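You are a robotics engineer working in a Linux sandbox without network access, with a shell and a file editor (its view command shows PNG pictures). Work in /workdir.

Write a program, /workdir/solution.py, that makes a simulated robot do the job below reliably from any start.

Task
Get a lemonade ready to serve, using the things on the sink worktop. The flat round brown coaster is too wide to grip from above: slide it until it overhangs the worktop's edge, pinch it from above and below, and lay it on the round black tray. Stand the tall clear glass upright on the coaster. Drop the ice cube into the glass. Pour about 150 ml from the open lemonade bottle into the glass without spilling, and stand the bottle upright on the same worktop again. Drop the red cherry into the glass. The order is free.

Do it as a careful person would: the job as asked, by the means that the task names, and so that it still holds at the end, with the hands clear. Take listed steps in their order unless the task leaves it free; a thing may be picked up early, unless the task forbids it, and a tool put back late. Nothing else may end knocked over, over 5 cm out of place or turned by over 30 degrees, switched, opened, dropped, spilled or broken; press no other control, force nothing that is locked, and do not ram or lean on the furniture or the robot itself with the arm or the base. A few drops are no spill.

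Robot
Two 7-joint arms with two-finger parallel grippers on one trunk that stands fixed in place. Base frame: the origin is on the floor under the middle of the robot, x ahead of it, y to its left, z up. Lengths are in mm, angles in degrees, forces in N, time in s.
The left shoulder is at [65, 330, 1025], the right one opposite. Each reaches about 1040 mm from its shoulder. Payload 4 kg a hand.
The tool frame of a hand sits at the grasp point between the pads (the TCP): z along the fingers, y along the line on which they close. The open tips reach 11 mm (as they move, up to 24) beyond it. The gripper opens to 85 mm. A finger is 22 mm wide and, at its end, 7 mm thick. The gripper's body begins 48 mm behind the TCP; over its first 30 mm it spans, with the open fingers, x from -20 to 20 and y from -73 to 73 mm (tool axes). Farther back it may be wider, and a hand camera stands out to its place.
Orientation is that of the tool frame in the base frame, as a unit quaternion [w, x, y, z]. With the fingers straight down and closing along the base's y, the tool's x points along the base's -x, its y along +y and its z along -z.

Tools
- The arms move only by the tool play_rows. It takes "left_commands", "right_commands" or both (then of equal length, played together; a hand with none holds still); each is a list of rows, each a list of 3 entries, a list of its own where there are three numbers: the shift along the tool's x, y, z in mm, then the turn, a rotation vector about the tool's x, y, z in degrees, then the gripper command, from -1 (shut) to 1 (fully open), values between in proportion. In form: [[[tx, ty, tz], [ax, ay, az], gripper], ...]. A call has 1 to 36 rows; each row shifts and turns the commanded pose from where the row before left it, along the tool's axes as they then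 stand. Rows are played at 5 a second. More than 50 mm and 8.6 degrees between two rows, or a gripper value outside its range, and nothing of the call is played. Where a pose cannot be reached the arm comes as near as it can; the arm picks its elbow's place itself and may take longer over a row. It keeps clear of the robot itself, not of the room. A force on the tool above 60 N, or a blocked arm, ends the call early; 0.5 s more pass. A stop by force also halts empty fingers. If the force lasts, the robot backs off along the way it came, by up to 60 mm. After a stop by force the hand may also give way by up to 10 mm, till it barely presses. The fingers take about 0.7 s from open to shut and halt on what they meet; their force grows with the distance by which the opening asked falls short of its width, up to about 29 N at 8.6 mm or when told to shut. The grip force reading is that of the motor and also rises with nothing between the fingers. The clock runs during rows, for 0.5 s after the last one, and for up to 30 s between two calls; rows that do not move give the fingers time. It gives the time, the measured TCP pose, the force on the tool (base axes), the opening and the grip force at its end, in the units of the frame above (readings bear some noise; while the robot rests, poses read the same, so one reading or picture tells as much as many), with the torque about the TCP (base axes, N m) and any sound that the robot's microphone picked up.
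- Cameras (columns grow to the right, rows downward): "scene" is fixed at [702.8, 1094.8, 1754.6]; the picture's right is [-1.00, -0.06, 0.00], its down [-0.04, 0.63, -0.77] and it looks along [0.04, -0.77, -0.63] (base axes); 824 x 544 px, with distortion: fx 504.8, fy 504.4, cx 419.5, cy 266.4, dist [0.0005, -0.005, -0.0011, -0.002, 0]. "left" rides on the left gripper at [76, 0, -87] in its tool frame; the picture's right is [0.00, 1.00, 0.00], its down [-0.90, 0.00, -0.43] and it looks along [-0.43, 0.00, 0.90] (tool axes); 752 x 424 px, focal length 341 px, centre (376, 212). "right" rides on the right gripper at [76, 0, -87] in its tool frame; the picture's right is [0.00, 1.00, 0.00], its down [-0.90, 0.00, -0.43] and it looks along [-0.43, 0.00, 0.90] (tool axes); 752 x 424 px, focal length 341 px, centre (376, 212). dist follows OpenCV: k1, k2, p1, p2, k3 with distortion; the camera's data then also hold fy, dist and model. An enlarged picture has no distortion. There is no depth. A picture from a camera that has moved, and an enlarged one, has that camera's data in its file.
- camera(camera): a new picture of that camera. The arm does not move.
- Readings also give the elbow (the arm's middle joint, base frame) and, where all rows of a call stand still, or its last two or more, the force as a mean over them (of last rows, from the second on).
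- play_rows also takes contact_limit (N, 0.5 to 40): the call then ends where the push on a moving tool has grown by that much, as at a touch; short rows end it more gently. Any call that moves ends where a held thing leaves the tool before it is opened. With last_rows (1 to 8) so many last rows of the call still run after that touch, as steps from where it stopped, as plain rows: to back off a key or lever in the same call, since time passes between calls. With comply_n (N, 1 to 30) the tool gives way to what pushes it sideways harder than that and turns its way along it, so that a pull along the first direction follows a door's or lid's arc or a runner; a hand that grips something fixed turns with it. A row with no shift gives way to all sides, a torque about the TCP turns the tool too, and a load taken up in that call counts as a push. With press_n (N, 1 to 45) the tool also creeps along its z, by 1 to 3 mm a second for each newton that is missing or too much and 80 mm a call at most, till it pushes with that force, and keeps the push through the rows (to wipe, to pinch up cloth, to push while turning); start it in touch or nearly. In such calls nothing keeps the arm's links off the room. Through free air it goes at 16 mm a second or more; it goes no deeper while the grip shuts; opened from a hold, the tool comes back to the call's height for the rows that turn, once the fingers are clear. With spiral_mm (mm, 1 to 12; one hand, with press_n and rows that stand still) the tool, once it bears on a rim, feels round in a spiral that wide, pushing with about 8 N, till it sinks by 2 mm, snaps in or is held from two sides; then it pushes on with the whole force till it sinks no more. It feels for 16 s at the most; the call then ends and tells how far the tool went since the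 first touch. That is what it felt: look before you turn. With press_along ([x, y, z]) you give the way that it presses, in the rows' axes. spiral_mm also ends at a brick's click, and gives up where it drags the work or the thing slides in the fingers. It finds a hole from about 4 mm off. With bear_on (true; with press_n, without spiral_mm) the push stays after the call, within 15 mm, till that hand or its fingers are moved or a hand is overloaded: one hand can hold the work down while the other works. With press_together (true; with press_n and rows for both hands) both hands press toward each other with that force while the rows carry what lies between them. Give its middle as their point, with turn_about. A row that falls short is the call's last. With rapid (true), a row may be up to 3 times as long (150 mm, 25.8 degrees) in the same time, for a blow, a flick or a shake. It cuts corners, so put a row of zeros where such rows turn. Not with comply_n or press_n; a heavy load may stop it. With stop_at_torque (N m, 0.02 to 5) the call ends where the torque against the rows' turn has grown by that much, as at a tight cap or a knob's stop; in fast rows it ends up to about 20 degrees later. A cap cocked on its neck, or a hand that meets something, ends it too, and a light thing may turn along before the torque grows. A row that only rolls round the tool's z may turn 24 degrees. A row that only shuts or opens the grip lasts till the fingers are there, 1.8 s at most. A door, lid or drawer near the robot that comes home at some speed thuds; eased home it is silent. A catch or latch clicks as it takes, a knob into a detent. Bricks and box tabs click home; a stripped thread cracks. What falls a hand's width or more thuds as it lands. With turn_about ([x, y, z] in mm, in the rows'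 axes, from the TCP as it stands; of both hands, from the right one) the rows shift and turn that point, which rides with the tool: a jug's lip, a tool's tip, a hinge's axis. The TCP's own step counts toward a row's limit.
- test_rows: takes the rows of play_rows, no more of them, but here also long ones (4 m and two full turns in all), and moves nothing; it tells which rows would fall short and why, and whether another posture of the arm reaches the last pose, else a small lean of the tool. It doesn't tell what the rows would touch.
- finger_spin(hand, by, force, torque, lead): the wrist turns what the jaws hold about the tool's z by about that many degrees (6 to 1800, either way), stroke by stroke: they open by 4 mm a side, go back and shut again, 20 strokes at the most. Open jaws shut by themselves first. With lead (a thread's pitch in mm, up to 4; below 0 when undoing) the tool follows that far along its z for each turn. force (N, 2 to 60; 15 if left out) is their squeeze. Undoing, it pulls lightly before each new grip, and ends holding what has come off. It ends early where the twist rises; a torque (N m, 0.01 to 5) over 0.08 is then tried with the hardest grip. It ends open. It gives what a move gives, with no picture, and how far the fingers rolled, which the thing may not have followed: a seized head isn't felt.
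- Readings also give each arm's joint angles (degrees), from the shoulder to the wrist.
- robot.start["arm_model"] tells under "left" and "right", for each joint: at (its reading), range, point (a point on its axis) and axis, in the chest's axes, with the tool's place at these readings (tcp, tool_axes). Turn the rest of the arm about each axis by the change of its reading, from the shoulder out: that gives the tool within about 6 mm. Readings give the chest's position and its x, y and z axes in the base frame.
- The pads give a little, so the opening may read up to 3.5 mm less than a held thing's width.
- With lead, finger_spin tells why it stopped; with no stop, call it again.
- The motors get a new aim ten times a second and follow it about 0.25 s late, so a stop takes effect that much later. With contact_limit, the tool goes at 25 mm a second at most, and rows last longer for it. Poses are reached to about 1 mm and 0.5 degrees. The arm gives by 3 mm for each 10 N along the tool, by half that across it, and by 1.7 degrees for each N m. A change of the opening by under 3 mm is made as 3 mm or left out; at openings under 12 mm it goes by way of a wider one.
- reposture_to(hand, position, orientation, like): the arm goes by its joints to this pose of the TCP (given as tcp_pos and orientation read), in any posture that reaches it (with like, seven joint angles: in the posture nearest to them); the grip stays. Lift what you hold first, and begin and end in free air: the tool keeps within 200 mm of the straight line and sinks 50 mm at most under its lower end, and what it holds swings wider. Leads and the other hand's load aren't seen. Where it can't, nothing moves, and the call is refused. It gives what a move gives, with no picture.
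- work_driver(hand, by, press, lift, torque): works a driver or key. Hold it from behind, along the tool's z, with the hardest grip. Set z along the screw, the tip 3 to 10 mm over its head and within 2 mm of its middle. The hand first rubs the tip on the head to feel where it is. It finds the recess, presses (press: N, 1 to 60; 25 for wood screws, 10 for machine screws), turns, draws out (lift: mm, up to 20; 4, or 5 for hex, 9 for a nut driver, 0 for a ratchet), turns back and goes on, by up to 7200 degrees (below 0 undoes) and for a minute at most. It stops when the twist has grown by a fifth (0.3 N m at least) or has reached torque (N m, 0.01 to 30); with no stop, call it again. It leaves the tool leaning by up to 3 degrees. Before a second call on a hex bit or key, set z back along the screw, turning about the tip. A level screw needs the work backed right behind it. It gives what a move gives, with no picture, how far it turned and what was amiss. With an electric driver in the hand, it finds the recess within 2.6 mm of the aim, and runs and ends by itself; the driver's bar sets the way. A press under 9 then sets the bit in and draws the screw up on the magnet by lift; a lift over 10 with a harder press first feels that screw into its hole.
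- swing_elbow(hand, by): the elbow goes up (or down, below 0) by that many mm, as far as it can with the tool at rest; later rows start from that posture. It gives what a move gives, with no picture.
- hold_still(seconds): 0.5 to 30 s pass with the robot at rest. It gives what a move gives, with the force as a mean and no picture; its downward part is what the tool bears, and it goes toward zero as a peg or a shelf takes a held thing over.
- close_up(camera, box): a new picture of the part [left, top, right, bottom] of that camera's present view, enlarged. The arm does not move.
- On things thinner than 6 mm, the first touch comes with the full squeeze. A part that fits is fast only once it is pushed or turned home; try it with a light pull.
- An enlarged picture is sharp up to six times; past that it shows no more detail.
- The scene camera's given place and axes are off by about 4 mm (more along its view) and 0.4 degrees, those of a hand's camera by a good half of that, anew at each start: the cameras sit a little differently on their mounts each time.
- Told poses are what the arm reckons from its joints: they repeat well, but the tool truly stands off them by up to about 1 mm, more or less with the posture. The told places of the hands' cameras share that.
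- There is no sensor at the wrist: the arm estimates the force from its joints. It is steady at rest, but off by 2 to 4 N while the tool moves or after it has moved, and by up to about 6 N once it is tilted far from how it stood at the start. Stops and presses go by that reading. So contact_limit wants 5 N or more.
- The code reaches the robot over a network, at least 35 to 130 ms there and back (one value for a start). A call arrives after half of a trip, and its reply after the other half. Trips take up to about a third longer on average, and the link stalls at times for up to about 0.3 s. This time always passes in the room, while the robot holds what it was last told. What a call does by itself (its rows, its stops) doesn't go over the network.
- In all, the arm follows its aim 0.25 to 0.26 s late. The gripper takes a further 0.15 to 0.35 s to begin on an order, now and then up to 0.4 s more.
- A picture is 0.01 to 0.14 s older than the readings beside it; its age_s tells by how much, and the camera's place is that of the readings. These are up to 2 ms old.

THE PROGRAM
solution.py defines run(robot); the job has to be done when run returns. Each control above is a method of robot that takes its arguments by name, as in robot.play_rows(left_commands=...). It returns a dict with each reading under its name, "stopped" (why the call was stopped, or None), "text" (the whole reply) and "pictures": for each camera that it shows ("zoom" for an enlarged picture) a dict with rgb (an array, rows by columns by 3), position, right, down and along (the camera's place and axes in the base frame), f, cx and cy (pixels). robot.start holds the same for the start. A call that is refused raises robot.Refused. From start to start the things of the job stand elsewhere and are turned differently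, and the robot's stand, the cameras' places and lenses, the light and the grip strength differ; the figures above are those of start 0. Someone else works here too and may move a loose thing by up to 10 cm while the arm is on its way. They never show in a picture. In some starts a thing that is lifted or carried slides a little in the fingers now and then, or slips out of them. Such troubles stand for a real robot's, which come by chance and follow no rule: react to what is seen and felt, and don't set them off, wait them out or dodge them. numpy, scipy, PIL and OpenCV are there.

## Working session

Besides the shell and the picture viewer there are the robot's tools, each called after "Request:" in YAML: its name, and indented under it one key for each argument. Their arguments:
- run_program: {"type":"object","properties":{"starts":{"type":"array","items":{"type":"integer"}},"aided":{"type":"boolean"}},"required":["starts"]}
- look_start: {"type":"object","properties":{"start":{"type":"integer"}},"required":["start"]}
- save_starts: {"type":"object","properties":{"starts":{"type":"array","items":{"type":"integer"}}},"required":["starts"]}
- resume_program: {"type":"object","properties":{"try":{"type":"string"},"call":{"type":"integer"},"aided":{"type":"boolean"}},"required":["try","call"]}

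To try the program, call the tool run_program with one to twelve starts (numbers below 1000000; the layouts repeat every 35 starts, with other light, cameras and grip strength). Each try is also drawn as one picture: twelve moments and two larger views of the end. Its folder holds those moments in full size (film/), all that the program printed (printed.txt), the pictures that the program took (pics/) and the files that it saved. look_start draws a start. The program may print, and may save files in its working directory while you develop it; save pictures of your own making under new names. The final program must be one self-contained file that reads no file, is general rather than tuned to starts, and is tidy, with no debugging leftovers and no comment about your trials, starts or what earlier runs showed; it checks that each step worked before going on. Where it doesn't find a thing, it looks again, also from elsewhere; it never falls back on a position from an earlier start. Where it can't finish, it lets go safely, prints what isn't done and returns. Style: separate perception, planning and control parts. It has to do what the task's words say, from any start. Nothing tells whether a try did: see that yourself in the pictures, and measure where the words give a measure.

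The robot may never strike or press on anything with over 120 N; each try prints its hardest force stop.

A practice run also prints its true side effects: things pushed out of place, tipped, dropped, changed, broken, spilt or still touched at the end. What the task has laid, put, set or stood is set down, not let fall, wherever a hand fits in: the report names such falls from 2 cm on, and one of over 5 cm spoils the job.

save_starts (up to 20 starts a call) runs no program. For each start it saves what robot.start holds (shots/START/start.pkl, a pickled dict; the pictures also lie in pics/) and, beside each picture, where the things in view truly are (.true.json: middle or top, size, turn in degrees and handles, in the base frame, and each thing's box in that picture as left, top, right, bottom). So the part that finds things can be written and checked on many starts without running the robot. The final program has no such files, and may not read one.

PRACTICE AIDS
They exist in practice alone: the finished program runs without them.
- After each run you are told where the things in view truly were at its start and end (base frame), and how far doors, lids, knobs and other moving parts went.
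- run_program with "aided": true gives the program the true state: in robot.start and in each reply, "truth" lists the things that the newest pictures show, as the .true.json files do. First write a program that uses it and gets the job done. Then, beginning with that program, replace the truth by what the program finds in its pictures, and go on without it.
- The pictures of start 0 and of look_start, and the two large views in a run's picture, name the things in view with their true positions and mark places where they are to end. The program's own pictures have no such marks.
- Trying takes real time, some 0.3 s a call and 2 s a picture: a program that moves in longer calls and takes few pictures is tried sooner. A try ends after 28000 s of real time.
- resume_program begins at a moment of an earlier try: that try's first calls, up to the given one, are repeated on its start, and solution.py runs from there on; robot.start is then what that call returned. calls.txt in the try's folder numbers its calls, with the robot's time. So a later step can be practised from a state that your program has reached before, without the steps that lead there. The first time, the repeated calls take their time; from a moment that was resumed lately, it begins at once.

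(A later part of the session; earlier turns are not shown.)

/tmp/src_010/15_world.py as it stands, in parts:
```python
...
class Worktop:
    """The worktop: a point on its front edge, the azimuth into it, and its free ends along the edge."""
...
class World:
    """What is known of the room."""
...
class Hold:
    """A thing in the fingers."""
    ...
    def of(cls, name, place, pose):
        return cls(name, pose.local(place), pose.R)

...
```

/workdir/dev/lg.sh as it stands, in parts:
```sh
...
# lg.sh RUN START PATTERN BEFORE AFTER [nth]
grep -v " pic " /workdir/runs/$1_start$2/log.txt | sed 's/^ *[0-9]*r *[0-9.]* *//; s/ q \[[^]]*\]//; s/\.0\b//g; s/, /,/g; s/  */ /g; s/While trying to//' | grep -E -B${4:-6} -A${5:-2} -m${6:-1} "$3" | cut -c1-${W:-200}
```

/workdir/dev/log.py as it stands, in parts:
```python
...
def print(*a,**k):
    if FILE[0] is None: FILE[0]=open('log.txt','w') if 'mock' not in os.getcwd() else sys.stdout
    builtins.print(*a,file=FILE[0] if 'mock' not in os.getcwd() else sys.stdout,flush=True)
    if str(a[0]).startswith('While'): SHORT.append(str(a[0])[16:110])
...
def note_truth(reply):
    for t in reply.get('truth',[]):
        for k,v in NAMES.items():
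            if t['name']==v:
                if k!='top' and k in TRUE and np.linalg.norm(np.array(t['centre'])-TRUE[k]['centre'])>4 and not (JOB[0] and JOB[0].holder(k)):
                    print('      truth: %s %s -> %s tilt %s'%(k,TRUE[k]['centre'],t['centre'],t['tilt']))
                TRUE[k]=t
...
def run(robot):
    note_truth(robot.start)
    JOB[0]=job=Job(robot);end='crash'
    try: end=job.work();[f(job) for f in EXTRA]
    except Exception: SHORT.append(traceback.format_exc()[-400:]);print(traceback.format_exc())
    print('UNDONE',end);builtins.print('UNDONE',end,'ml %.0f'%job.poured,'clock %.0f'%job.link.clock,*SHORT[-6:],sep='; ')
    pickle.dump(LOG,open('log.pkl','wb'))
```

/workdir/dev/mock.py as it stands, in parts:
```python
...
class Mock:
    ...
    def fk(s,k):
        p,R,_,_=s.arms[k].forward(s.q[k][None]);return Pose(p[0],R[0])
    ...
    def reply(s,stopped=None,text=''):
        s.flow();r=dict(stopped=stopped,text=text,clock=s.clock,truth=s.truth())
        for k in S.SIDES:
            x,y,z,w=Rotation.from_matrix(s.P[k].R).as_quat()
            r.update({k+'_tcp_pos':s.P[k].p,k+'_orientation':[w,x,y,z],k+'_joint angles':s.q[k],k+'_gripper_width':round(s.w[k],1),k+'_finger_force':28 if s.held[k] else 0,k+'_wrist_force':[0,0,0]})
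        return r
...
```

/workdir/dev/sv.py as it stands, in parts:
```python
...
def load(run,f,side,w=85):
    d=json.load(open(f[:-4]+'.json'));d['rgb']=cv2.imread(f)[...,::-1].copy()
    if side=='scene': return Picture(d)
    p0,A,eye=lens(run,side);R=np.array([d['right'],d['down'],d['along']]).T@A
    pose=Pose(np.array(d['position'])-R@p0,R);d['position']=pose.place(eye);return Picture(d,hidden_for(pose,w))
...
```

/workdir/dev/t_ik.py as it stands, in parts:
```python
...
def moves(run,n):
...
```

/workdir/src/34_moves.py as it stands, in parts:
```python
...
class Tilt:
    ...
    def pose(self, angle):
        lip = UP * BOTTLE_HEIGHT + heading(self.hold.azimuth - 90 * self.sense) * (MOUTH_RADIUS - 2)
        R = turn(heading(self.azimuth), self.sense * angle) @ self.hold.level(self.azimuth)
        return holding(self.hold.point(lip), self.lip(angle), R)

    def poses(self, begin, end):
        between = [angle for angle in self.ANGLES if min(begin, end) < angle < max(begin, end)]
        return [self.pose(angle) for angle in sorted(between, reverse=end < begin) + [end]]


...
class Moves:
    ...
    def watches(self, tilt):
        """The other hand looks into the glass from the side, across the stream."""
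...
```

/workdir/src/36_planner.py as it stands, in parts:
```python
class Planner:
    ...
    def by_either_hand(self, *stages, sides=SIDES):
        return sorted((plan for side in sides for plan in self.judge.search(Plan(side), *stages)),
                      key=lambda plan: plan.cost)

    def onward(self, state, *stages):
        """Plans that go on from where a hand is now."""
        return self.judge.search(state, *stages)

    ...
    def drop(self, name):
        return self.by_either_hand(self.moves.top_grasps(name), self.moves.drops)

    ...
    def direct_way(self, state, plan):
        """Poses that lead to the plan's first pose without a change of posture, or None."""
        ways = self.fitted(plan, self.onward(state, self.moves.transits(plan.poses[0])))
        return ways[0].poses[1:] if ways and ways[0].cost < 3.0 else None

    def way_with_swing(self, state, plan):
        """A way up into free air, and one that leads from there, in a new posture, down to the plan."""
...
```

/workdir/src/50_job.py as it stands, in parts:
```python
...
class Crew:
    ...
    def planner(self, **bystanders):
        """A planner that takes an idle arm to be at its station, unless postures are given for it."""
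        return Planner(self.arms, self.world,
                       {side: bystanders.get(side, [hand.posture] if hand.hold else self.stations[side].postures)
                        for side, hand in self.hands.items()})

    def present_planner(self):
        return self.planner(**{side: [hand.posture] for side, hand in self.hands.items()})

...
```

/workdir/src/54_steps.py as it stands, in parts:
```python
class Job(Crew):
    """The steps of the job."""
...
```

```bash
cd /workdir && cat dev/mock.py dev/truth.py dev/ds.py dev/par.sh; cat src/24_find.py
```

```text
"""Kinematic stand-in for the robot, for checking the program's logic offline."""
import sys,os,time,pickle,json; sys.path.insert(0,'/workdir'); sys.path.insert(0,'/workdir/dev')
import importlib.util
src=''.join(open(f).read() for f in sorted(__import__('glob').glob('/workdir/src/*.py'))+['/workdir/dev/log.py','/workdir/dev/truth.py']);fn='/tmp/mock_%d.py'%os.getpid();open(fn,'w').write(src)
spec=importlib.util.spec_from_file_location('solution',fn);S=importlib.util.module_from_spec(spec);sys.modules['solution']=S;spec.loader.exec_module(S)
from solution import np,Pose,Rotation,UP,vec,heading,turn,apart
from t_plan import true_world,arms_of
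NAMES={'tray':'round tray','coaster':'coaster','glass':'tall glass','ice':'ice cube','bottle':'lemonade bottle','cherry':'cocktail cherry','cap':'lid'}
H={'tray':24,'coaster':6,'glass':150,'ice':24,'bottle':233,'cherry':19,'cap':16};WID={'coaster':6,'glass':62,'ice':26,'bottle':58,'cherry':20}
class Mock:
    class Refused(Exception): pass
    def __init__(s,n,seed=None):
        s.d=pickle.load(open(f'/workdir/shots/{n%35}/start.pkl','rb'));s.W=true_world(n%35);s.arms=arms_of(n%35);s.clock=0
        s.q={k:np.array(s.d[k+'_joint angles']) for k in S.SIDES};s.w={k:85. for k in S.SIDES};s.held={k:None for k in S.SIDES}
        s.P={k:s.fk(k) for k in S.SIDES};s.rng=np.random.default_rng(n);s.move=n>=35;s.moved=set();s.hits=[];s.vol=0.;s.tilt=0.;s.a0=s.rng.uniform(74,87);s.k=s.rng.uniform(.8,4);s.y=s.rng.uniform(15,30);s.t=0.;s.hist=[(0,0.)];s.tilts=[(0,0.)];s.slip=n>=70
        s.start={**s.d,**s.reply()};s.start['pictures']=s.d['pictures']
    def fk(s,k):
        p,R,_,_=s.arms[k].forward(s.q[k][None]);return Pose(p[0],R[0])
    def truth(s):
        w=s.W.worktop
        T=[dict(name=NAMES[k],centre=list((p+UP*H[k]/2).round()),foot_top_z=[round(p[2]),0],yaw=s.W.ice_yaw,tilt=0) for k,p in s.W.places.items()]
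        T+=[dict(name=n,centre=list(c[0]),foot_top_z=[910,0],tilt=0) for n,c in zip(('spray bottle','washing-up liquid'),s.W.clutter)]
        return T+[dict(name='right sink unit worktop',yaw=w.azimuth-90)]
    def flow(s):
        while s.t<s.clock:
            s.t+=.05
            if s.tilts[-1][0]<s.t-1 and s.tilts[-1][1]<60: continue
            a=np.interp(s.t-.25,*zip(*s.tilts[-60:]));s.vol+=.05*s.k*max(0,a-s.a0-s.vol/s.y)**2;s.hist.append((s.t,s.vol))
    def seen_volume(s): s.flow();v=np.interp(s.clock-.3,*zip(*s.hist));s.clock+=.3;return v
    def reply(s,stopped=None,text=''):
        s.flow();r=dict(stopped=stopped,text=text,clock=s.clock,truth=s.truth())
        for k in S.SIDES:
            x,y,z,w=Rotation.from_matrix(s.P[k].R).as_quat()
            r.update({k+'_tcp_pos':s.P[k].p,k+'_orientation':[w,x,y,z],k+'_joint angles':s.q[k],k+'_gripper_width':round(s.w[k],1),k+'_finger_force':28 if s.held[k] else 0,k+'_wrist_force':[0,0,0]})
        return r
    def camera(s,camera): s.clock+=.2;return dict(s.reply(),pictures={camera:s.d['pictures'][camera]})
    def close_up(s,camera,box): s.clock+=.2;return dict(s.reply(),pictures={'zoom':s.d['pictures'][camera]})
    def hold_still(s,seconds): s.clock+=seconds; return s.reply()
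    def reposture_to(s,hand,position,orientation,like):
        s.q[hand]=np.array(like);s.P[hand]=s.fk(hand);s.clock+=6;return s.reply()
    def test_rows(s,**kw):
        k='left' if 'left_commands' in kw else 'right';P,q=s.P[k],s.q[k][None]
        for t,a,g in kw[k+'_commands']:
            N=Pose(P.place(t),P.R@turn(a,1))
            for x in S.sweep([P,N],50,9)[1:]: q,m=s.arms[k].solve(q,[x],6)
            if m[0]>4: return dict(text='would fall short')
            P=N
        return dict(text='every row is in reach')
    def play_rows(s,contact_limit=None,**kw):
        k='left' if 'left_commands' in kw else 'right';rows=kw[k+'_commands'];assert 1<=len(rows)<=36;s.clock+=.1
        s.tilts.append((s.clock,s.tilts[-1][1]))
        for t,a,g in rows:
            assert np.linalg.norm(t)<=50 and np.linalg.norm(a)<=8.6 and -1<=g<=1
            N=Pose(s.P[k].place(t),s.P[k].R@turn(a,1));q,m=s.arms[k].solve(s.q[k][None],[N],6);s.clock+=.2
            if m[0]>8: print('MOCK: out of reach',m)
            s.q[k]=q[0];old,s.P[k]=s.P[k],N;P=s.W.places;want=(g+1)*42.5
            if s.held[k]:
                n,loc,up=s.held[k]
                if n=='bottle': s.tilts.append((s.clock,np.degrees(np.arccos(min(1,(N.R@up)[2])))))
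                if s.slip and n in('ice','cherry','coaster') and n+'slip' not in s.moved and s.rng.random()<.12 and N.p[2]>960:
                    s.moved.add(n+'slip');c=s.W.set_down(n,P[n]+np.r_[s.rng.normal(0,15,2),0]);r=S.SHAPES[n][0][0]
                    if s.W.worktop.margin(c)>15 and s.W.gap_to_things(c,(n,'coaster'))>r: P[n]=c;s.held[k]=None;s.w[k]=want;return s.reply('thing left')
                if want>WID[n]: s.held[k]=None;s.w[k]=want;P[n]=s.W.set_down(n,P[n])
                else:
                    P[n]=N.place(loc)
                    if contact_limit and P[n][2]<s.W.set_down(n,P[n])[2]: return s.reply('touch')
            else:
                s.w[k]=want
                if want<18:
                    for n in WID:
                        l=N.local(P[n]+UP*(min(H[n]/2,N.p[2]-P[n][2]) if H[n]<100 else N.p[2]-P[n][2]))
                        if np.abs(l[:2]).max()<12 and -15<l[2]<(70 if n=='coaster' else 28): s.held[k]=(n,N.local(P[n]),N.R[2]);s.w[k]=WID[n]
                pts=N.place(S.hand_points(round(s.w[k])))
                if contact_limit and s.W.gap_to_room(pts).min()<0: return s.reply('touch')
                tip=N.place(S.lowest_corner(s.w[k],75))
                if tip[2]<915 and abs(s.w[k]-55)<1 and apart(tip,P['coaster'])<43: P['coaster']=vec(tip+S.unit(vec(N.p-old.p+[1e-9,0,0],0))*42,910)
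                for n in WID:
                    if s.move and n not in s.moved and apart(N.p,P[n])<220 and N.p[2]<1120 and P[n][2]==910:
                        s.moved.add(n)
                        for _ in range(50):
                            c=P[n]+heading(s.rng.uniform(0,360))*s.rng.uniform(30,100);r=S.SHAPES[n][0][0]
                            if s.W.worktop.margin(c)>r+12 and s.W.gap_to_things(c,(n,))>r+10 and apart(c,P['tray'])>180+r and apart(c,N.p)>120: P[n]=c;break
            pts=N.place(S.hand_points(round(s.w[k])))
            g=min(s.W.gap_to_room(pts).min(),s.W.gap_to_things(pts,('coaster','ice','cherry')+((s.held[k][0],) if s.held[k] else ())).min())
            if g<-2: s.hits.append((round(s.clock),round(g)))
        s.clock+=.5
        return s.reply()
if __name__=='__main__':
    os.makedirs('/tmp/mock',exist_ok=True);os.chdir('/tmp/mock')
    import io,contextlib
    for n in map(int,sys.argv[1:]):
        m=Mock(n);S.TRUE.clear();S.JOB[0]=None;t=time.time();f=io.StringIO()
        with contextlib.redirect_stdout(f): S.run(m)
        out=f.getvalue();open(f'/tmp/mock/{n}.txt','w').write(out);P=m.W.places
        ok=apart(P['coaster'],P['tray'])<30 and all(apart(P[k],P['coaster'])<15 for k in('glass','ice','cherry')) and abs(m.vol-150)<15 and not any(m.held.values())
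        print(n,'OK' if ok else 'FAIL','sim %d cpu %d vol %d'%(m.clock,time.time()-t,m.vol),'swings',out.count(' repo'),'hits',m.hits[:3],[l[16:] for l in out.split('\n') if l.startswith(('While','MOCK','Trace'))][:6],flush=True)
# ---- mock only: truth instead of perception ----
def true_room():
    az=TRUE['top']['yaw']+90; tray=true_foot('tray'); return World(Worktop(vec(tray,910)-heading(az)*242,az,-550,655),{'tray':tray})
def find_room(pictures): return true_room()
def find_clutter(world,pictures): return replace(world,clutter=[(true_foot(k),60.,280.) for k in('spray','soap')])
def sightings(world,name,pictures,centre=None):
    p=true_foot(name)+np.r_[np.random.normal(0,1,2),0]
    hidden=name in('ice','cherry') and apart(p,true_foot('glass'))<30
    return [Sighting(.0 if (centre is not None and apart(p,centre)>MOVED_BY*1.2) or hidden else .8,p,int(round(TRUE['ice']['yaw']%90/7.5))%12)]
def novelty(*a): return 9.
def find_neck(*a): return Sighting(.8,np.zeros(3))
def find_eye(p): return EYE
def _read(self,picture):
    v=JOB[0].link.robot.seen_volume()
    self.has_risen=v>=5;return None if v<5 else v+sum(x for k,x in DISPLACES.items() if apart(true_foot(k),true_foot('glass'))<30)+np.random.normal(0,1.2)
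Gauge.read=_read;Gauge.__init__=lambda *a:None
def find_slide(p,pose,hold): return hold
_P=Picture.__init__
def _init(self,data,hidden=()): Camera.__init__(self,data);self.free=np.ones((424,752),np.float32)
Picture.__init__=_init
"""Dataset of the pictures taken in aided runs."""
import sys,glob,pickle,json,cv2,numpy as np; sys.path.insert(0,'/workdir'); sys.path.insert(0,'/workdir/dev')
def shots(run):
    d=run if run.startswith('/') else '/workdir/runs/'+run
    L=pickle.load(open(d+'/log.pkl','rb'));F=[f for f in sorted(glob.glob(d+'/pics/*.png'),key=lambda f:int(f.split('/')[-1].split('_')[0])) if not f.split('/')[-1].startswith('000_')]
    if isinstance(L,dict): L=L['pics']
    assert len(L)==len(F),(run,len(L),len(F))
    for k,(l,f) in enumerate(zip(L,F)): l['file']=f;l['k']=k;l['run']=d.split('/')[-1]
    return L
def data(l):
    d=json.load(open(l['file'][:-4]+'.json'));d['rgb']=cv2.imread(l['file'])[...,::-1].copy();return d
def sheet(ims,cols,scale=1,out='/workdir/dev/v.png'):
    ims=[cv2.resize(i,None,fx=scale,fy=scale,interpolation=cv2.INTER_AREA) for i in ims]
    h=max(i.shape[0] for i in ims);w=max(i.shape[1] for i in ims)
    ims=[np.pad(i,((0,h-i.shape[0]+2),(0,w-i.shape[1]+2),(0,0))) for i in ims];ims+=[np.zeros_like(ims[0])]*(-len(ims)%cols)
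    cv2.imwrite(out,np.vstack([np.hstack(ims[i:i+cols]) for i in range(0,len(ims),cols)]))
def label(im,t): 
    im=np.ascontiguousarray(im);cv2.putText(im,t,(4,20),0,.7,(0,0,0),4);cv2.putText(im,t,(4,20),0,.7,(0,255,255),1);return im
if __name__=='__main__':
    L=shots(sys.argv[1]);ks=[int(k) for k in sys.argv[4:]]
    sheet([label(cv2.imread(L[k]['file']),'%d %s'%(k,L[k]['tag'])) for k in ks],int(sys.argv[2]),float(sys.argv[3]))
#!/bin/bash
# par.sh script args... : splits the args over two processes
export OMP_NUM_THREADS=1 OPENBLAS_NUM_THREADS=1
S=$1; shift; n=$(( ($#+1)/2 ))
python3 $S "${@:1:$n}" > /tmp/a.txt 2>&1 & python3 $S "${@:$((n+1))}" > /tmp/b.txt 2>&1; wait; cat /tmp/a.txt /tmp/b.txt


SEEN = {"tray": 0.33, "coaster": 0.42, "glass": 0.48, "bottle": 0.43, "ice": 0.42, "cherry": 0.5, "cap": 0.45}
STAYS = 1.4         # how much more a sighting counts at the place where the thing was before
MOVED_BY = 130.0    # how far from its last place a thing is looked for at first


def find_eye(picture):
    """Where a hand's camera truly sits, from the open finger pads in a picture given in the tool frame."""
    rear, front = -26.7, 7.1
    edges = (((11, 43.8, rear), (11, 43.8, front), 8), ((11, 49, rear), (11, 49, front), 6),
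             ((-10.6, 42.4, rear), (-10.6, 42.4, front), 8), ((11, 43, front), (11, 48, front), 4),
             ((-10.6, 43, rear), (-10.6, 45.4, rear), 2), ((11, 45, rear), (11, 48, rear), 3))
    lines = np.array([[a + (b - a) * (k + 0.5) / count, unit(b - a)] for *ends, count in edges for side in (1, -1)
                      for a, b in [np.array(ends) * [1, side, 1]] for k in range(count)])
    eye = EYE
    for step, tolerance in ((2.0, 1.0), (0.7, 0.5), (0.25, 0.25)):
        eyes = eye + step * corners(*[range(-4, 5)] * 3)
        scores = picture.support(lines[:, 0] + (picture.position - eyes)[:, None], lines[:, 1], tolerance).mean(1)
        eye = eyes[scores.argmax()]
    return eye if scores.max() > 0.65 else EYE


def glare(picture, worktop):
    """The patch of the worktop under a hand's camera, in which the hand itself is mirrored."""
    return vec(picture.position, worktop.height) + circle(0.55 * (picture.position[2] - worktop.height), 12)


def sightings(world, name, pictures, centre=None):
    """Places at which a thing seems to be, best first: around a centre, or anywhere on the worktop."""
    worktop = world.worktop
    if name in ("ice", "cap"):
        others = world.bodies(but=("tray", name))
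        pictures = [picture.without(others + [glare(picture, worktop)] * (centre is not None), worktop.surface(8))
                    for picture in pictures]
    places = grid(worktop.at(300, 0), 700.0, 6.0) if centre is None else grid(centre, MOVED_BY, 6.0)
    places = world.set_down(name, places)
    allowed = worktop.margin(places) > (-10 if name == "coaster" else 20)
    rough = candidates(PATTERNS[name], pictures, places, 6.0, allowed)
    return sorted((sharpen(PATTERNS[name], pictures, place, 6.0, 1.5) for place in rough), key=lambda s: -s.score)


def noted(world, name, sighting):
    if name == "ice":
        world = replace(world, ice_yaw=ICE_YAWS[sighting.variant])
    return (world.with_move if name in world.places else world.with_place)(name, sighting.place)


def find_near(world, name, pictures):
    """The sighting of a thing near its last place, or None."""
    last = world.places[name]
    found = [replace(s, score=s.score * (STAYS if apart(s.place, last) < 15 else 1.0))
             for s in sightings(world, name, pictures, last)]
    return max((s for s in found if s.score >= SEEN[name]), key=lambda s: s.score, default=None)


def notice_moves(world, pictures, but):
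    """The room, with the large things that are plainly seen elsewhere than before at their new places."""
    for name in ("tray", "glass", "bottle"):
        if name in world.places and name not in but and pictures[0].shows(world.places[name] + UP * 20):
            found = find_near(world, name, pictures)
            if found and found.score > 0.55 and apart(found.place, world.places[name]) > 25:
                world = noted(world, name, found)
    return world


def find_things(world, names, pictures):
    """The room, with those of these things that are plainly seen on the worktop."""
    for name in names:
        found = sightings(world, name, pictures)[0]
        if found.score >= SEEN[name]:
            world = noted(world, name, found)
    return world


def line_scores(pictures, origin, normals, offsets, span, tolerance):
    """Support for level lines, one for each normal and each offset from the origin."""
    scores = []
    for normal in normals:
        along = np.cross(UP, normal)
        points = origin + offsets[:, None, None] * normal + span[:, None] * along
        seen = np.array([picture.shows(points) for picture in pictures])
        found = np.array([picture.support(points, along, tolerance) for picture in pictures])
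        scores.append((found * seen).sum((0, 2)) / (seen.sum((0, 2)) + len(span) / 4))
    return np.array(scores)


def nearest_line(scores, offsets):
    """The offset of the first clear line, going outward."""
    peaks = (scores == ndimage.maximum_filter1d(scores, 7)) & (scores >= 0.6 * scores.max())
    return float(offsets[peaks.argmax()])


def find_worktop(pictures, tray):
    """The edges of the worktop on which the tray lies."""
    along, offsets = np.linspace(-450, 450, 60), np.arange(TRAY_RADIUS + 10, 450, 3.0)
    azimuths = azimuth_of(tray) + np.arange(-70, 70, 1.0)
    front, back = (line_scores(pictures, tray, [sign * heading(a) for a in azimuths], offsets, along, 4.0)
                   for sign in (-1, 1))
    azimuths = azimuths[(front.max(1) + back.max(1) / 2).argmax()] + np.arange(-2, 2, 0.2)
    offsets = np.arange(TRAY_RADIUS + 10, 450, 1.0)
    front = line_scores(pictures, tray, [-heading(a) for a in azimuths], offsets, along, 1.0)
    azimuth = azimuths[front.max(1).argmax()]
    origin = tray - heading(azimuth) * nearest_line(front[front.max(1).argmax()], offsets)
    offsets = np.arange(TRAY_RADIUS + 60, 800, 2.0)
    ends = line_scores(pictures, origin + heading(azimuth) * 280, [heading(azimuth - 90), heading(azimuth + 90)],
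                       offsets, np.linspace(-240, 240, 40), 2.0)
    right, left = (nearest_line(scores, offsets) if scores.max() > 0.25 else offsets[-1] for scores in ends)
    return Worktop(origin, azimuth, -right, left)


def find_tray(pictures, centre, reach, step):
    rough = candidates(PATTERNS["tray"], pictures, grid(centre, reach, step), step, count=3)
    return max((sharpen(PATTERNS["tray"], pictures, place, step, 1.5) for place in rough), key=lambda s: s.score)


def find_room(pictures):
    """The worktop and the tray on it, or None."""
    rough = find_tray(pictures, np.array([600.0, 0.0, WORKTOP_HEIGHT]), 800.0, 10.0)
    heights = [find_tray(pictures, rough.place + UP * rise, 30.0, 6.0) for rise in range(-24, 25, 8)]
    tray = max(heights, key=lambda s: s.score - abs(s.place[2] - WORKTOP_HEIGHT) / 100)
    return World(find_worktop(pictures, tray.place), {"tray": tray.place}) if tray.score > 0.2 else None


def unexplored(world):
    """The room, as if anything up to a bottle's height stood all over the worktop."""
    return replace(world, clutter=[(world.worktop.at(320, left), 340, 240) for left in range(-600, 601, 200)])


def find_clutter(world, pictures):
    """Tall things that are no part of the job: columns that are coloured from every side."""
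    places = grid(world.worktop.at(300, 0), 700, 10.0)
    places = places[world.worktop.margin(places) > 0]
    columns = places[:, None] + UP * np.arange(15, 200, 15.0)[:, None]
    world = replace(world, clutter=[])
    while len(world.clutter) < 6:
        views = [picture.without(world.bodies(but=("tray", "glass", "ice"))) for picture in pictures]
        saturation, seen = np.array([view.tint(columns, (0, 0, 1, 0)) for view in views]).swapaxes(0, 1)
        votes = ((saturation > 0.4) * seen).sum(0)
        solid = np.where(votes > 0.7 * seen.sum(0) + 1.5, votes, 0.0)
        strength = solid.sum(1) * ((solid > 0).sum(1) >= 3)
        part = (strength > 0) & (np.linalg.norm(places - places[strength.argmax()], axis=1) < 55)
        if part.sum() < 4:
            break
        world.clutter.append((np.average(places[part], 0, strength[part]), 60.0, 280.0))
    return world


def find_all(pictures):
    """The worktop and what is plainly seen on it, or None. The ice is too faint to be sure of from afar."""
    world = find_room(pictures)
    if world is None:
        return None
    return find_clutter(find_things(world, ("bottle", "coaster", "cherry", "cap", "glass"), pictures), pictures)


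def find_slide(picture, pose, hold):
    """The hold on the glass as it is now, which may have slid down in the fingers."""
    places = pose.place(hold.foot) - UP * np.arange(60.0)[:, None]
    found = best_of(PATTERNS[hold.name], [picture], places, 1.0)
    return replace(hold, foot=pose.local(found.place)) if found.score > 0.4 else hold


def novelty(before, after, glass):
    """How much the lower part of the glass differs between two pictures from one place, against their grain."""
    across = np.cross(UP, unit(vec(before.position - glass, 0.0)))
    plane = np.array([across, UP, np.zeros(3)])
    patch = glass + UP * (GLASS_FLOOR + 22) + grid(np.zeros(3), 36, 0.5) @ plane
    inside = (np.abs((patch - glass) @ across) < 24) & (before.shows(patch) * after.shows(patch) > 0.5)
    if inside.mean() < 0.3:
        return 0.0

    def details(picture, shifts):
        logs = picture.logs()
        for shift in shifts:
            values = picture.sample(logs, picture.project(patch + shift))
            yield values - cv2.GaussianBlur(values, (0, 0), 10)

    new, = details(after, [np.zeros(3)])
    change = np.min([cv2.GaussianBlur(((new - old) ** 2).mean(2), (0, 0), 2)
                     for old in details(before, grid(np.zeros(3), 1.5, 0.5).reshape(-1, 3) @ plane)], 0)[inside]
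    return float(np.sqrt(np.percentile(change, 98) / np.percentile(change, 25)))
```

```bash
cd /workdir && cat > dev/replay.py <<'E'
"""state(run,k): a Job on the mock robot in the state of log entry k."""
import sys,os,pickle;sys.path.insert(0,'/workdir/dev')
os.makedirs('/tmp/mock',exist_ok=True);os.chdir('/tmp/mock')
from mock import *
def state(run,k,**q):
    L=pickle.load(open(f'/workdir/runs/{run}/log.pkl','rb'));l=L[k];n=int(run.split('start')[1]);m=Mock(n%35)
    for s in S.SIDES: m.q[s]=np.array(q.get(s,l['hands'][s][4]),float);m.P[s]=m.fk(s);m.w[s]=l['hands'][s][2]
    m.W.places.update(l['places']);m.start={**m.d,**m.reply()};m.start['pictures']=m.d['pictures']
    S.note_truth(m.start);J=S.Job(m);S.JOB[0]=J;J.world=S.replace(m.W,places=dict(m.W.places))
    if 'world' in l: w=l['world'];J.world=S.World(S.Worktop(*w[0]),dict(l['places']),w[1],w[2])
    else: J.world=S.replace(J.world,ice_yaw=l['truth']['ice']['yaw'] if 'ice' in l['truth'] else 0)
    for s,(foot,up) in l['holds'].items(): J.hands[s].hold=S.Hold(l['hands'][s][3],foot,up);m.held[s]=(l['hands'][s][3],foot,up[2]);J.hands[s].opening=0
    return J,m,L
E
cat > /tmp/a.py <<'E'
import sys;sys.path.insert(0,'/workdir/dev')
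from replay import *
J,m,L=state('012_start26',58)
print(J.world.places,J.world.ice_yaw)
P=J.planner().drop('ice');print(len(P),[(p.side,round(p.cost,1)) for p in P])
for p in P[:3]:
    pl=J.present_planner();h=J.hands[p.side]
    print(p.side,pl.direct_way(h.state,p) is not None,pl.way_with_swing(h.state,p) is not None,np.round(p.postures[0]))
J,m,L=state('012_start21',146)
h=J.hands['left'];print({s:(np.round(h.pose.p),np.round(h.posture)) for s,h in J.hands.items()})
E
python3 /tmp/a.py; grep -v " pic " runs/012_start21/log.txt | sed 's/^ *[0-9]*r *[0-9.]* *//; s/\.0\b//g; s/, /,/g; s/  */ /g; s/While trying to//' | grep -B22 -A16 -m1 "watch the glass" | grep -v "look " | cut -c1-150;  grep survey runs/012_start26/log.txt | tail -1 | cut -c1-600
```

```text
{'tray': array([ 580.66666667, -506.2962963 ,  910.        ]), 'coaster': array([ 533.88309177, -525.32149448,  914.        ]), 'glass': array([ 533.88309177, -525.32149448,  920.        ]), 'ice': array([ 697.70423251, -829.62534118,  910.        ]), 'bottle': array([ 800.37089918, -314.95867451,  910.        ]), 'cherry': array([ 340.37089918, -521.62534118,  910.        ]), 'cap': array([ 919.70423251, -349.62534118,  910.        ])} 102.0
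0 []
      truth: tray [np.float64(581.0), np.float64(-506.0), np.float64(922.0)] -> [np.float64(719.0), np.float64(50.0), np.float64(922.0)] tilt 0
      truth: coaster [np.float64(534.0), np.float64(-525.0), np.float64(917.0)] -> [np.float64(723.0), np.float64(48.0), np.float64(917.0)] tilt 0
      truth: glass [np.float64(534.0), np.float64(-525.0), np.float64(995.0)] -> [np.float64(721.0), np.float64(51.0), np.float64(995.0)] tilt 0
      truth: ice [np.float64(698.0), np.float64(-830.0), np.float64(922.0)] -> [np.float64(570.0), np.float64(324.0), np.float64(922.0)] tilt 0
      truth: bottle [np.float64(800.0), np.float64(-315.0), np.float64(1026.0)] -> [np.float64(720.0), np.float64(519.0), np.float64(1026.0)] tilt 0
      truth: cherry [np.float64(340.0), np.float64(-522.0), np.float64(920.0)] -> [np.float64(567.0), np.float64(-136.0), np.float64(920.0)] tilt 0
      truth: cap [np.float64(920.0), np.float64(-350.0), np.float64(918.0)] -> [np.float64(852.0), np.float64(400.0), np.float64(918.0)] tilt 0
      truth: spray [np.float64(656.3675323681471), np.float64(-811.6417023478423), np.float64(910.0)] -> [np.float64(988.0), np.float64(-110.0), np.float64(910.0)] tilt 0
      truth: soap [np.float64(875.5706345359769), np.float64(-606.5807358037436), np.float64(910.0)] -> [np.float64(998.0), np.float64(190.0), np.float64(910.0)] tilt 0
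{'right': (array([ 290., -657., 1272.]), array([-6., -2., 48., 69.,  2., 92., -1.])), 'left': (array([ 700.,  514., 1017.]), array([ 123.,  -43.,  124.,  120.,  157.,   46., -133.]))}
506.2 r play 3 [480,-212,957] F [-2,0,1] w 56 0.1 q [34,11,42,132,-78,36,113] 
507.9 r play 4 [541,-158,970] F [-1,2,0] w 55.7 0.1 q [38,18,39,120,-75,35,98] 
512 r play 18 [563,-140,936] F [-2,3,-1] w 55.7 0.1 q [38,25,37,119,-86,35,106] 
513.4 r play 1 [563,-140,936] F [-2,3,-1] w 17.7 0.1 q [38,25,37,119,-86,35,107] 
514.7 r play 1 [563,-140,936] F [-2,3,-1] w 55.7 0.1 q [38,25,37,119,-86,35,107] 
 drop the cherry into the glass: the fingers shut to 18 mm and did not hold the cherry.
517.7 r play 8 [520,-177,1065] F [-1,2,0] w 55.7 0.1 q [45,4,44,114,-45,40,69] 
521.2 r play 13 [290,-657,1272] F [1,0,1] w 85.3 0.1 q [-6,-2,48,69,1,92,-1] 
527.1 l play 9 [587,482,1126] F [-1,-1,-1] w 85.3 0.1 q [90,-10,101,131,161,25,-155] 
528.7 l play 3 [640,496,1105] F [0,0,-1] w 85.3 0 q [110,-23,115,124,150,32,-138] 
530 l play 2 [660,503,1064] F [-1,-1,-1] w 85.3 0.1 q [117,-32,120,124,153,40,-136] 
531.4 l play 2 [680,508,1024] F [-1,0,-2] w 85.3 0.1 q [122,-40,123,123,157,47,-135] 
532.6 l play 1 [700,515,1017] F [-2,0,-2] w 85.3 0 q [123,-43,124,120,157,46,-133] 
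533.9 l play 2 [720,520,1009] F [-1,-1,-1] w 85.3 0 q [125,-45,126,116,157,45,-132] 
535.6 l play 1 [719,520,1010] F [-1,-2,-1] w 55.1 38.5 q [125,-45,126,116,158,45,-132] 
 pour the lemonade: no way was found to watch the glass.
 pour the lemonade: no way was found to watch the glass.
 pour the lemonade: no way was found to watch the glass.
 pour the lemonade: no way was found to watch the glass.
 pour the lemonade: no way was found to watch the glass.
 pour the lemonade: no way was found to watch the glass.
 pour the lemonade: no way was found to watch the glass.
 pour the lemonade: no way was found to watch the glass.
 pour the lemonade: no way was found to watch the glass.
 pour the lemonade: no way was found to watch the glass.
549.7 l play 9 [721,521,1075] F [1,-3,-4] w 55.1 38.3 q [144,-35,135,106,122,55,-123] bottle[0,0,1] t1 
556.3 l play 33 [719,520,1009] F [1,-2,-2] w 55.1 38.2 q [146,-43,136,110,131,62,-132] bottle[0,0,2] t0 stopped in row 30 (left hand): the force on th
557.7 l play 1 [719,520,1010] F [1,-2,0] w 85.3 0 q [146,-43,136,110,131,62,-132] 
560 l play 9 [620,448,1119] F [-1,-2,-2] w 85.3 0.1 q [144,-18,127,120,110,57,-125] 
UNDONE ['drop the ice into the glass','drop the cherry into the glass','pour the lemonade']
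      survey tray  [0, 3, 0]; bottle 0.59 0.14 [0, 1, 0]; coaster 0.82 0.28 [2, 2, 0]; cherry 0.76 0.19 [1, 1, 0]; cap 0.66 0.19 [1, 4, 0]; glass 0.56 0.26 [1, 2, 0]; ice 0.45 0.34 [91, -595, 0]; top [ 405. -333.  910.] -44.7 -551.0 659.0 clutter [[515.0, 139.0], [483.0, -165.0]] eyes [[1.0, 1.0, 1.4], [-2.2, -1.6, -2.5]]
```

```bash
cd /workdir && cat > /tmp/a.py <<'E'
import sys;sys.path.insert(0,'/workdir/dev')
from replay import *
J,m,L=state('012_start21',146,left=[125,-45,126,116,158,45,-132])
h=J.hands['left'];h.hold=S.Hold.of('bottle',J.world.places['bottle'],h.pose)
print(J.world.places)
pl=J.planner();P=pl.onward(h.state,pl.moves.pour_starts,pl.moves.pours)
for p in P:
    t=p.legs[-1].tilt;p2=J.planner(left=p.postures);W=p2.by_either_hand(p2.moves.watches(t),sides=['right'])
    print(round(p.cost,1),round(t.azimuth),t.sense,np.round(p.postures[-1]),len(W),[round(w.cost,1) for w in W])
    for w in W[:2]:
        q=J.present_planner();r=J.hands['right']
        print('    ',np.round(w.poses[0].p),q.direct_way(r.state,w) is not None,q.way_with_swing(r.state,w) is not None)
E
python3 /tmp/a.py | grep -v truth; grep -E "inspect" runs/012_start26/log.txt | head -8 | cut -c1-150
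```

```text
{'tray': array([718.51851852,  49.85185185, 910.        ]), 'coaster': array([722.51851852,  47.85185185, 914.        ]), 'glass': array([721.18518519,  50.51851852, 920.        ]), 'ice': array([570.1849774, 323.697943 , 910.       ]), 'bottle': array([719.51831073, 519.03127633, 910.        ]), 'cherry': array([ 566.85164406, -135.63539033,  910.        ]), 'cap': array([852.1849774, 399.697943 , 910.       ])}
12.9 -68 1.0 [147. -85.  84.  78. 175.  -4.  19.] 6 [np.float64(2.9), np.float64(2.9), np.float64(3.2), np.float64(3.2), np.float64(3.6), np.float64(3.6)]
     [ 528.  113. 1114.] False True
     [ 528.  113. 1114.] False True
13.3 -68 -1.0 [ 145.  -70.  105.   90.  133.  -42. -170.] 0 []
13.3 -68 -1.0 [ 145.  -70.  105.   90.  133.  -42. -170.] 0 []
13.3 -68 -1.0 [ 145.  -70.  105.   90.  133.  -42. -170.] 0 []
13.3 -68 1.0 [147. -85.  84.  78. 175.  -4.  19.] 6 [np.float64(2.9), np.float64(2.9), np.float64(3.2), np.float64(3.2), np.float64(3.6), np.float64(3.6)]
     [ 528.  113. 1114.] False True
     [ 528.  113. 1114.] False True
13.3 -68 1.0 [147. -85.  84.  78. 175.  -4.  19.] 6 [np.float64(2.9), np.float64(2.9), np.float64(3.2), np.float64(3.2), np.float64(3.6), np.float64(3.6)]
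     [ 528.  113. 1114.] False True
     [ 528.  113. 1114.] False True
13.5 -53 -1.0 [ 146.  -84.   84.  102.  135.   -4. -162.] 0 []
13.6 -68 1.0 [147. -85.  84.  78. 175.  -4.  19.] 6 [np.float64(2.9), np.float64(2.9), np.float64(3.2), np.float64(3.2), np.float64(3.6), np.float64(3.6)]
     [ 528.  113. 1114.] False True
     [ 528.  113. 1114.] False True
13.6 -68 1.0 [147. -85.  84.  78. 175.  -4.  19.] 6 [np.float64(2.9), np.float64(2.9), np.float64(3.2), np.float64(3.2), np.float64(3.6), np.float64(3.6)]
     [ 528.  113. 1114.] False True
     [ 528.  113. 1114.] False True
14.1 -53 -1.0 [ 146.  -84.   84.  102.  138.   -4. -165.] 0 []
14.6 -53 -1.0 [ 146.  -84.   84.  102.  138.   -4. -165.] 0 []
  207r  0.9        pic 19 camera right inspect:ice
  209r  1.4        pic 20 close_up right inspect:ice
  223r  0.7        pic 21 camera right inspect:ice
  225r  1.0        pic 22 close_up right inspect:ice
      inspect 21 ice [ 609. -845.  910.] False 0.04 0.04 
  230r  0.9        pic 23 camera right inspect:ice
  230r  0.7        pic 24 close_up right inspect:ice
  238r  0.9        pic 25 camera right inspect:ice
```

```bash
cd /workdir && grep -E "   inspect" runs/012_start26/log.txt | head -4 | cut -c1-150; python3 dev/ds.py 012_start26 2 0.8 23 24 25 26
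```

```text
      inspect 21 ice [ 609. -845.  910.] False 0.04 0.04 
      inspect 25 ice [ 692. -805.  910.] True 0.45 0.34 [91, -595, 0]
      inspect 41 coaster [ 591. -503.  914.] True 0.78 0.28 [1, 1, 0]
      inspect 66 glass [ 535. -525.  920.] True 0.67 0.55 [0, 2, 0]
```

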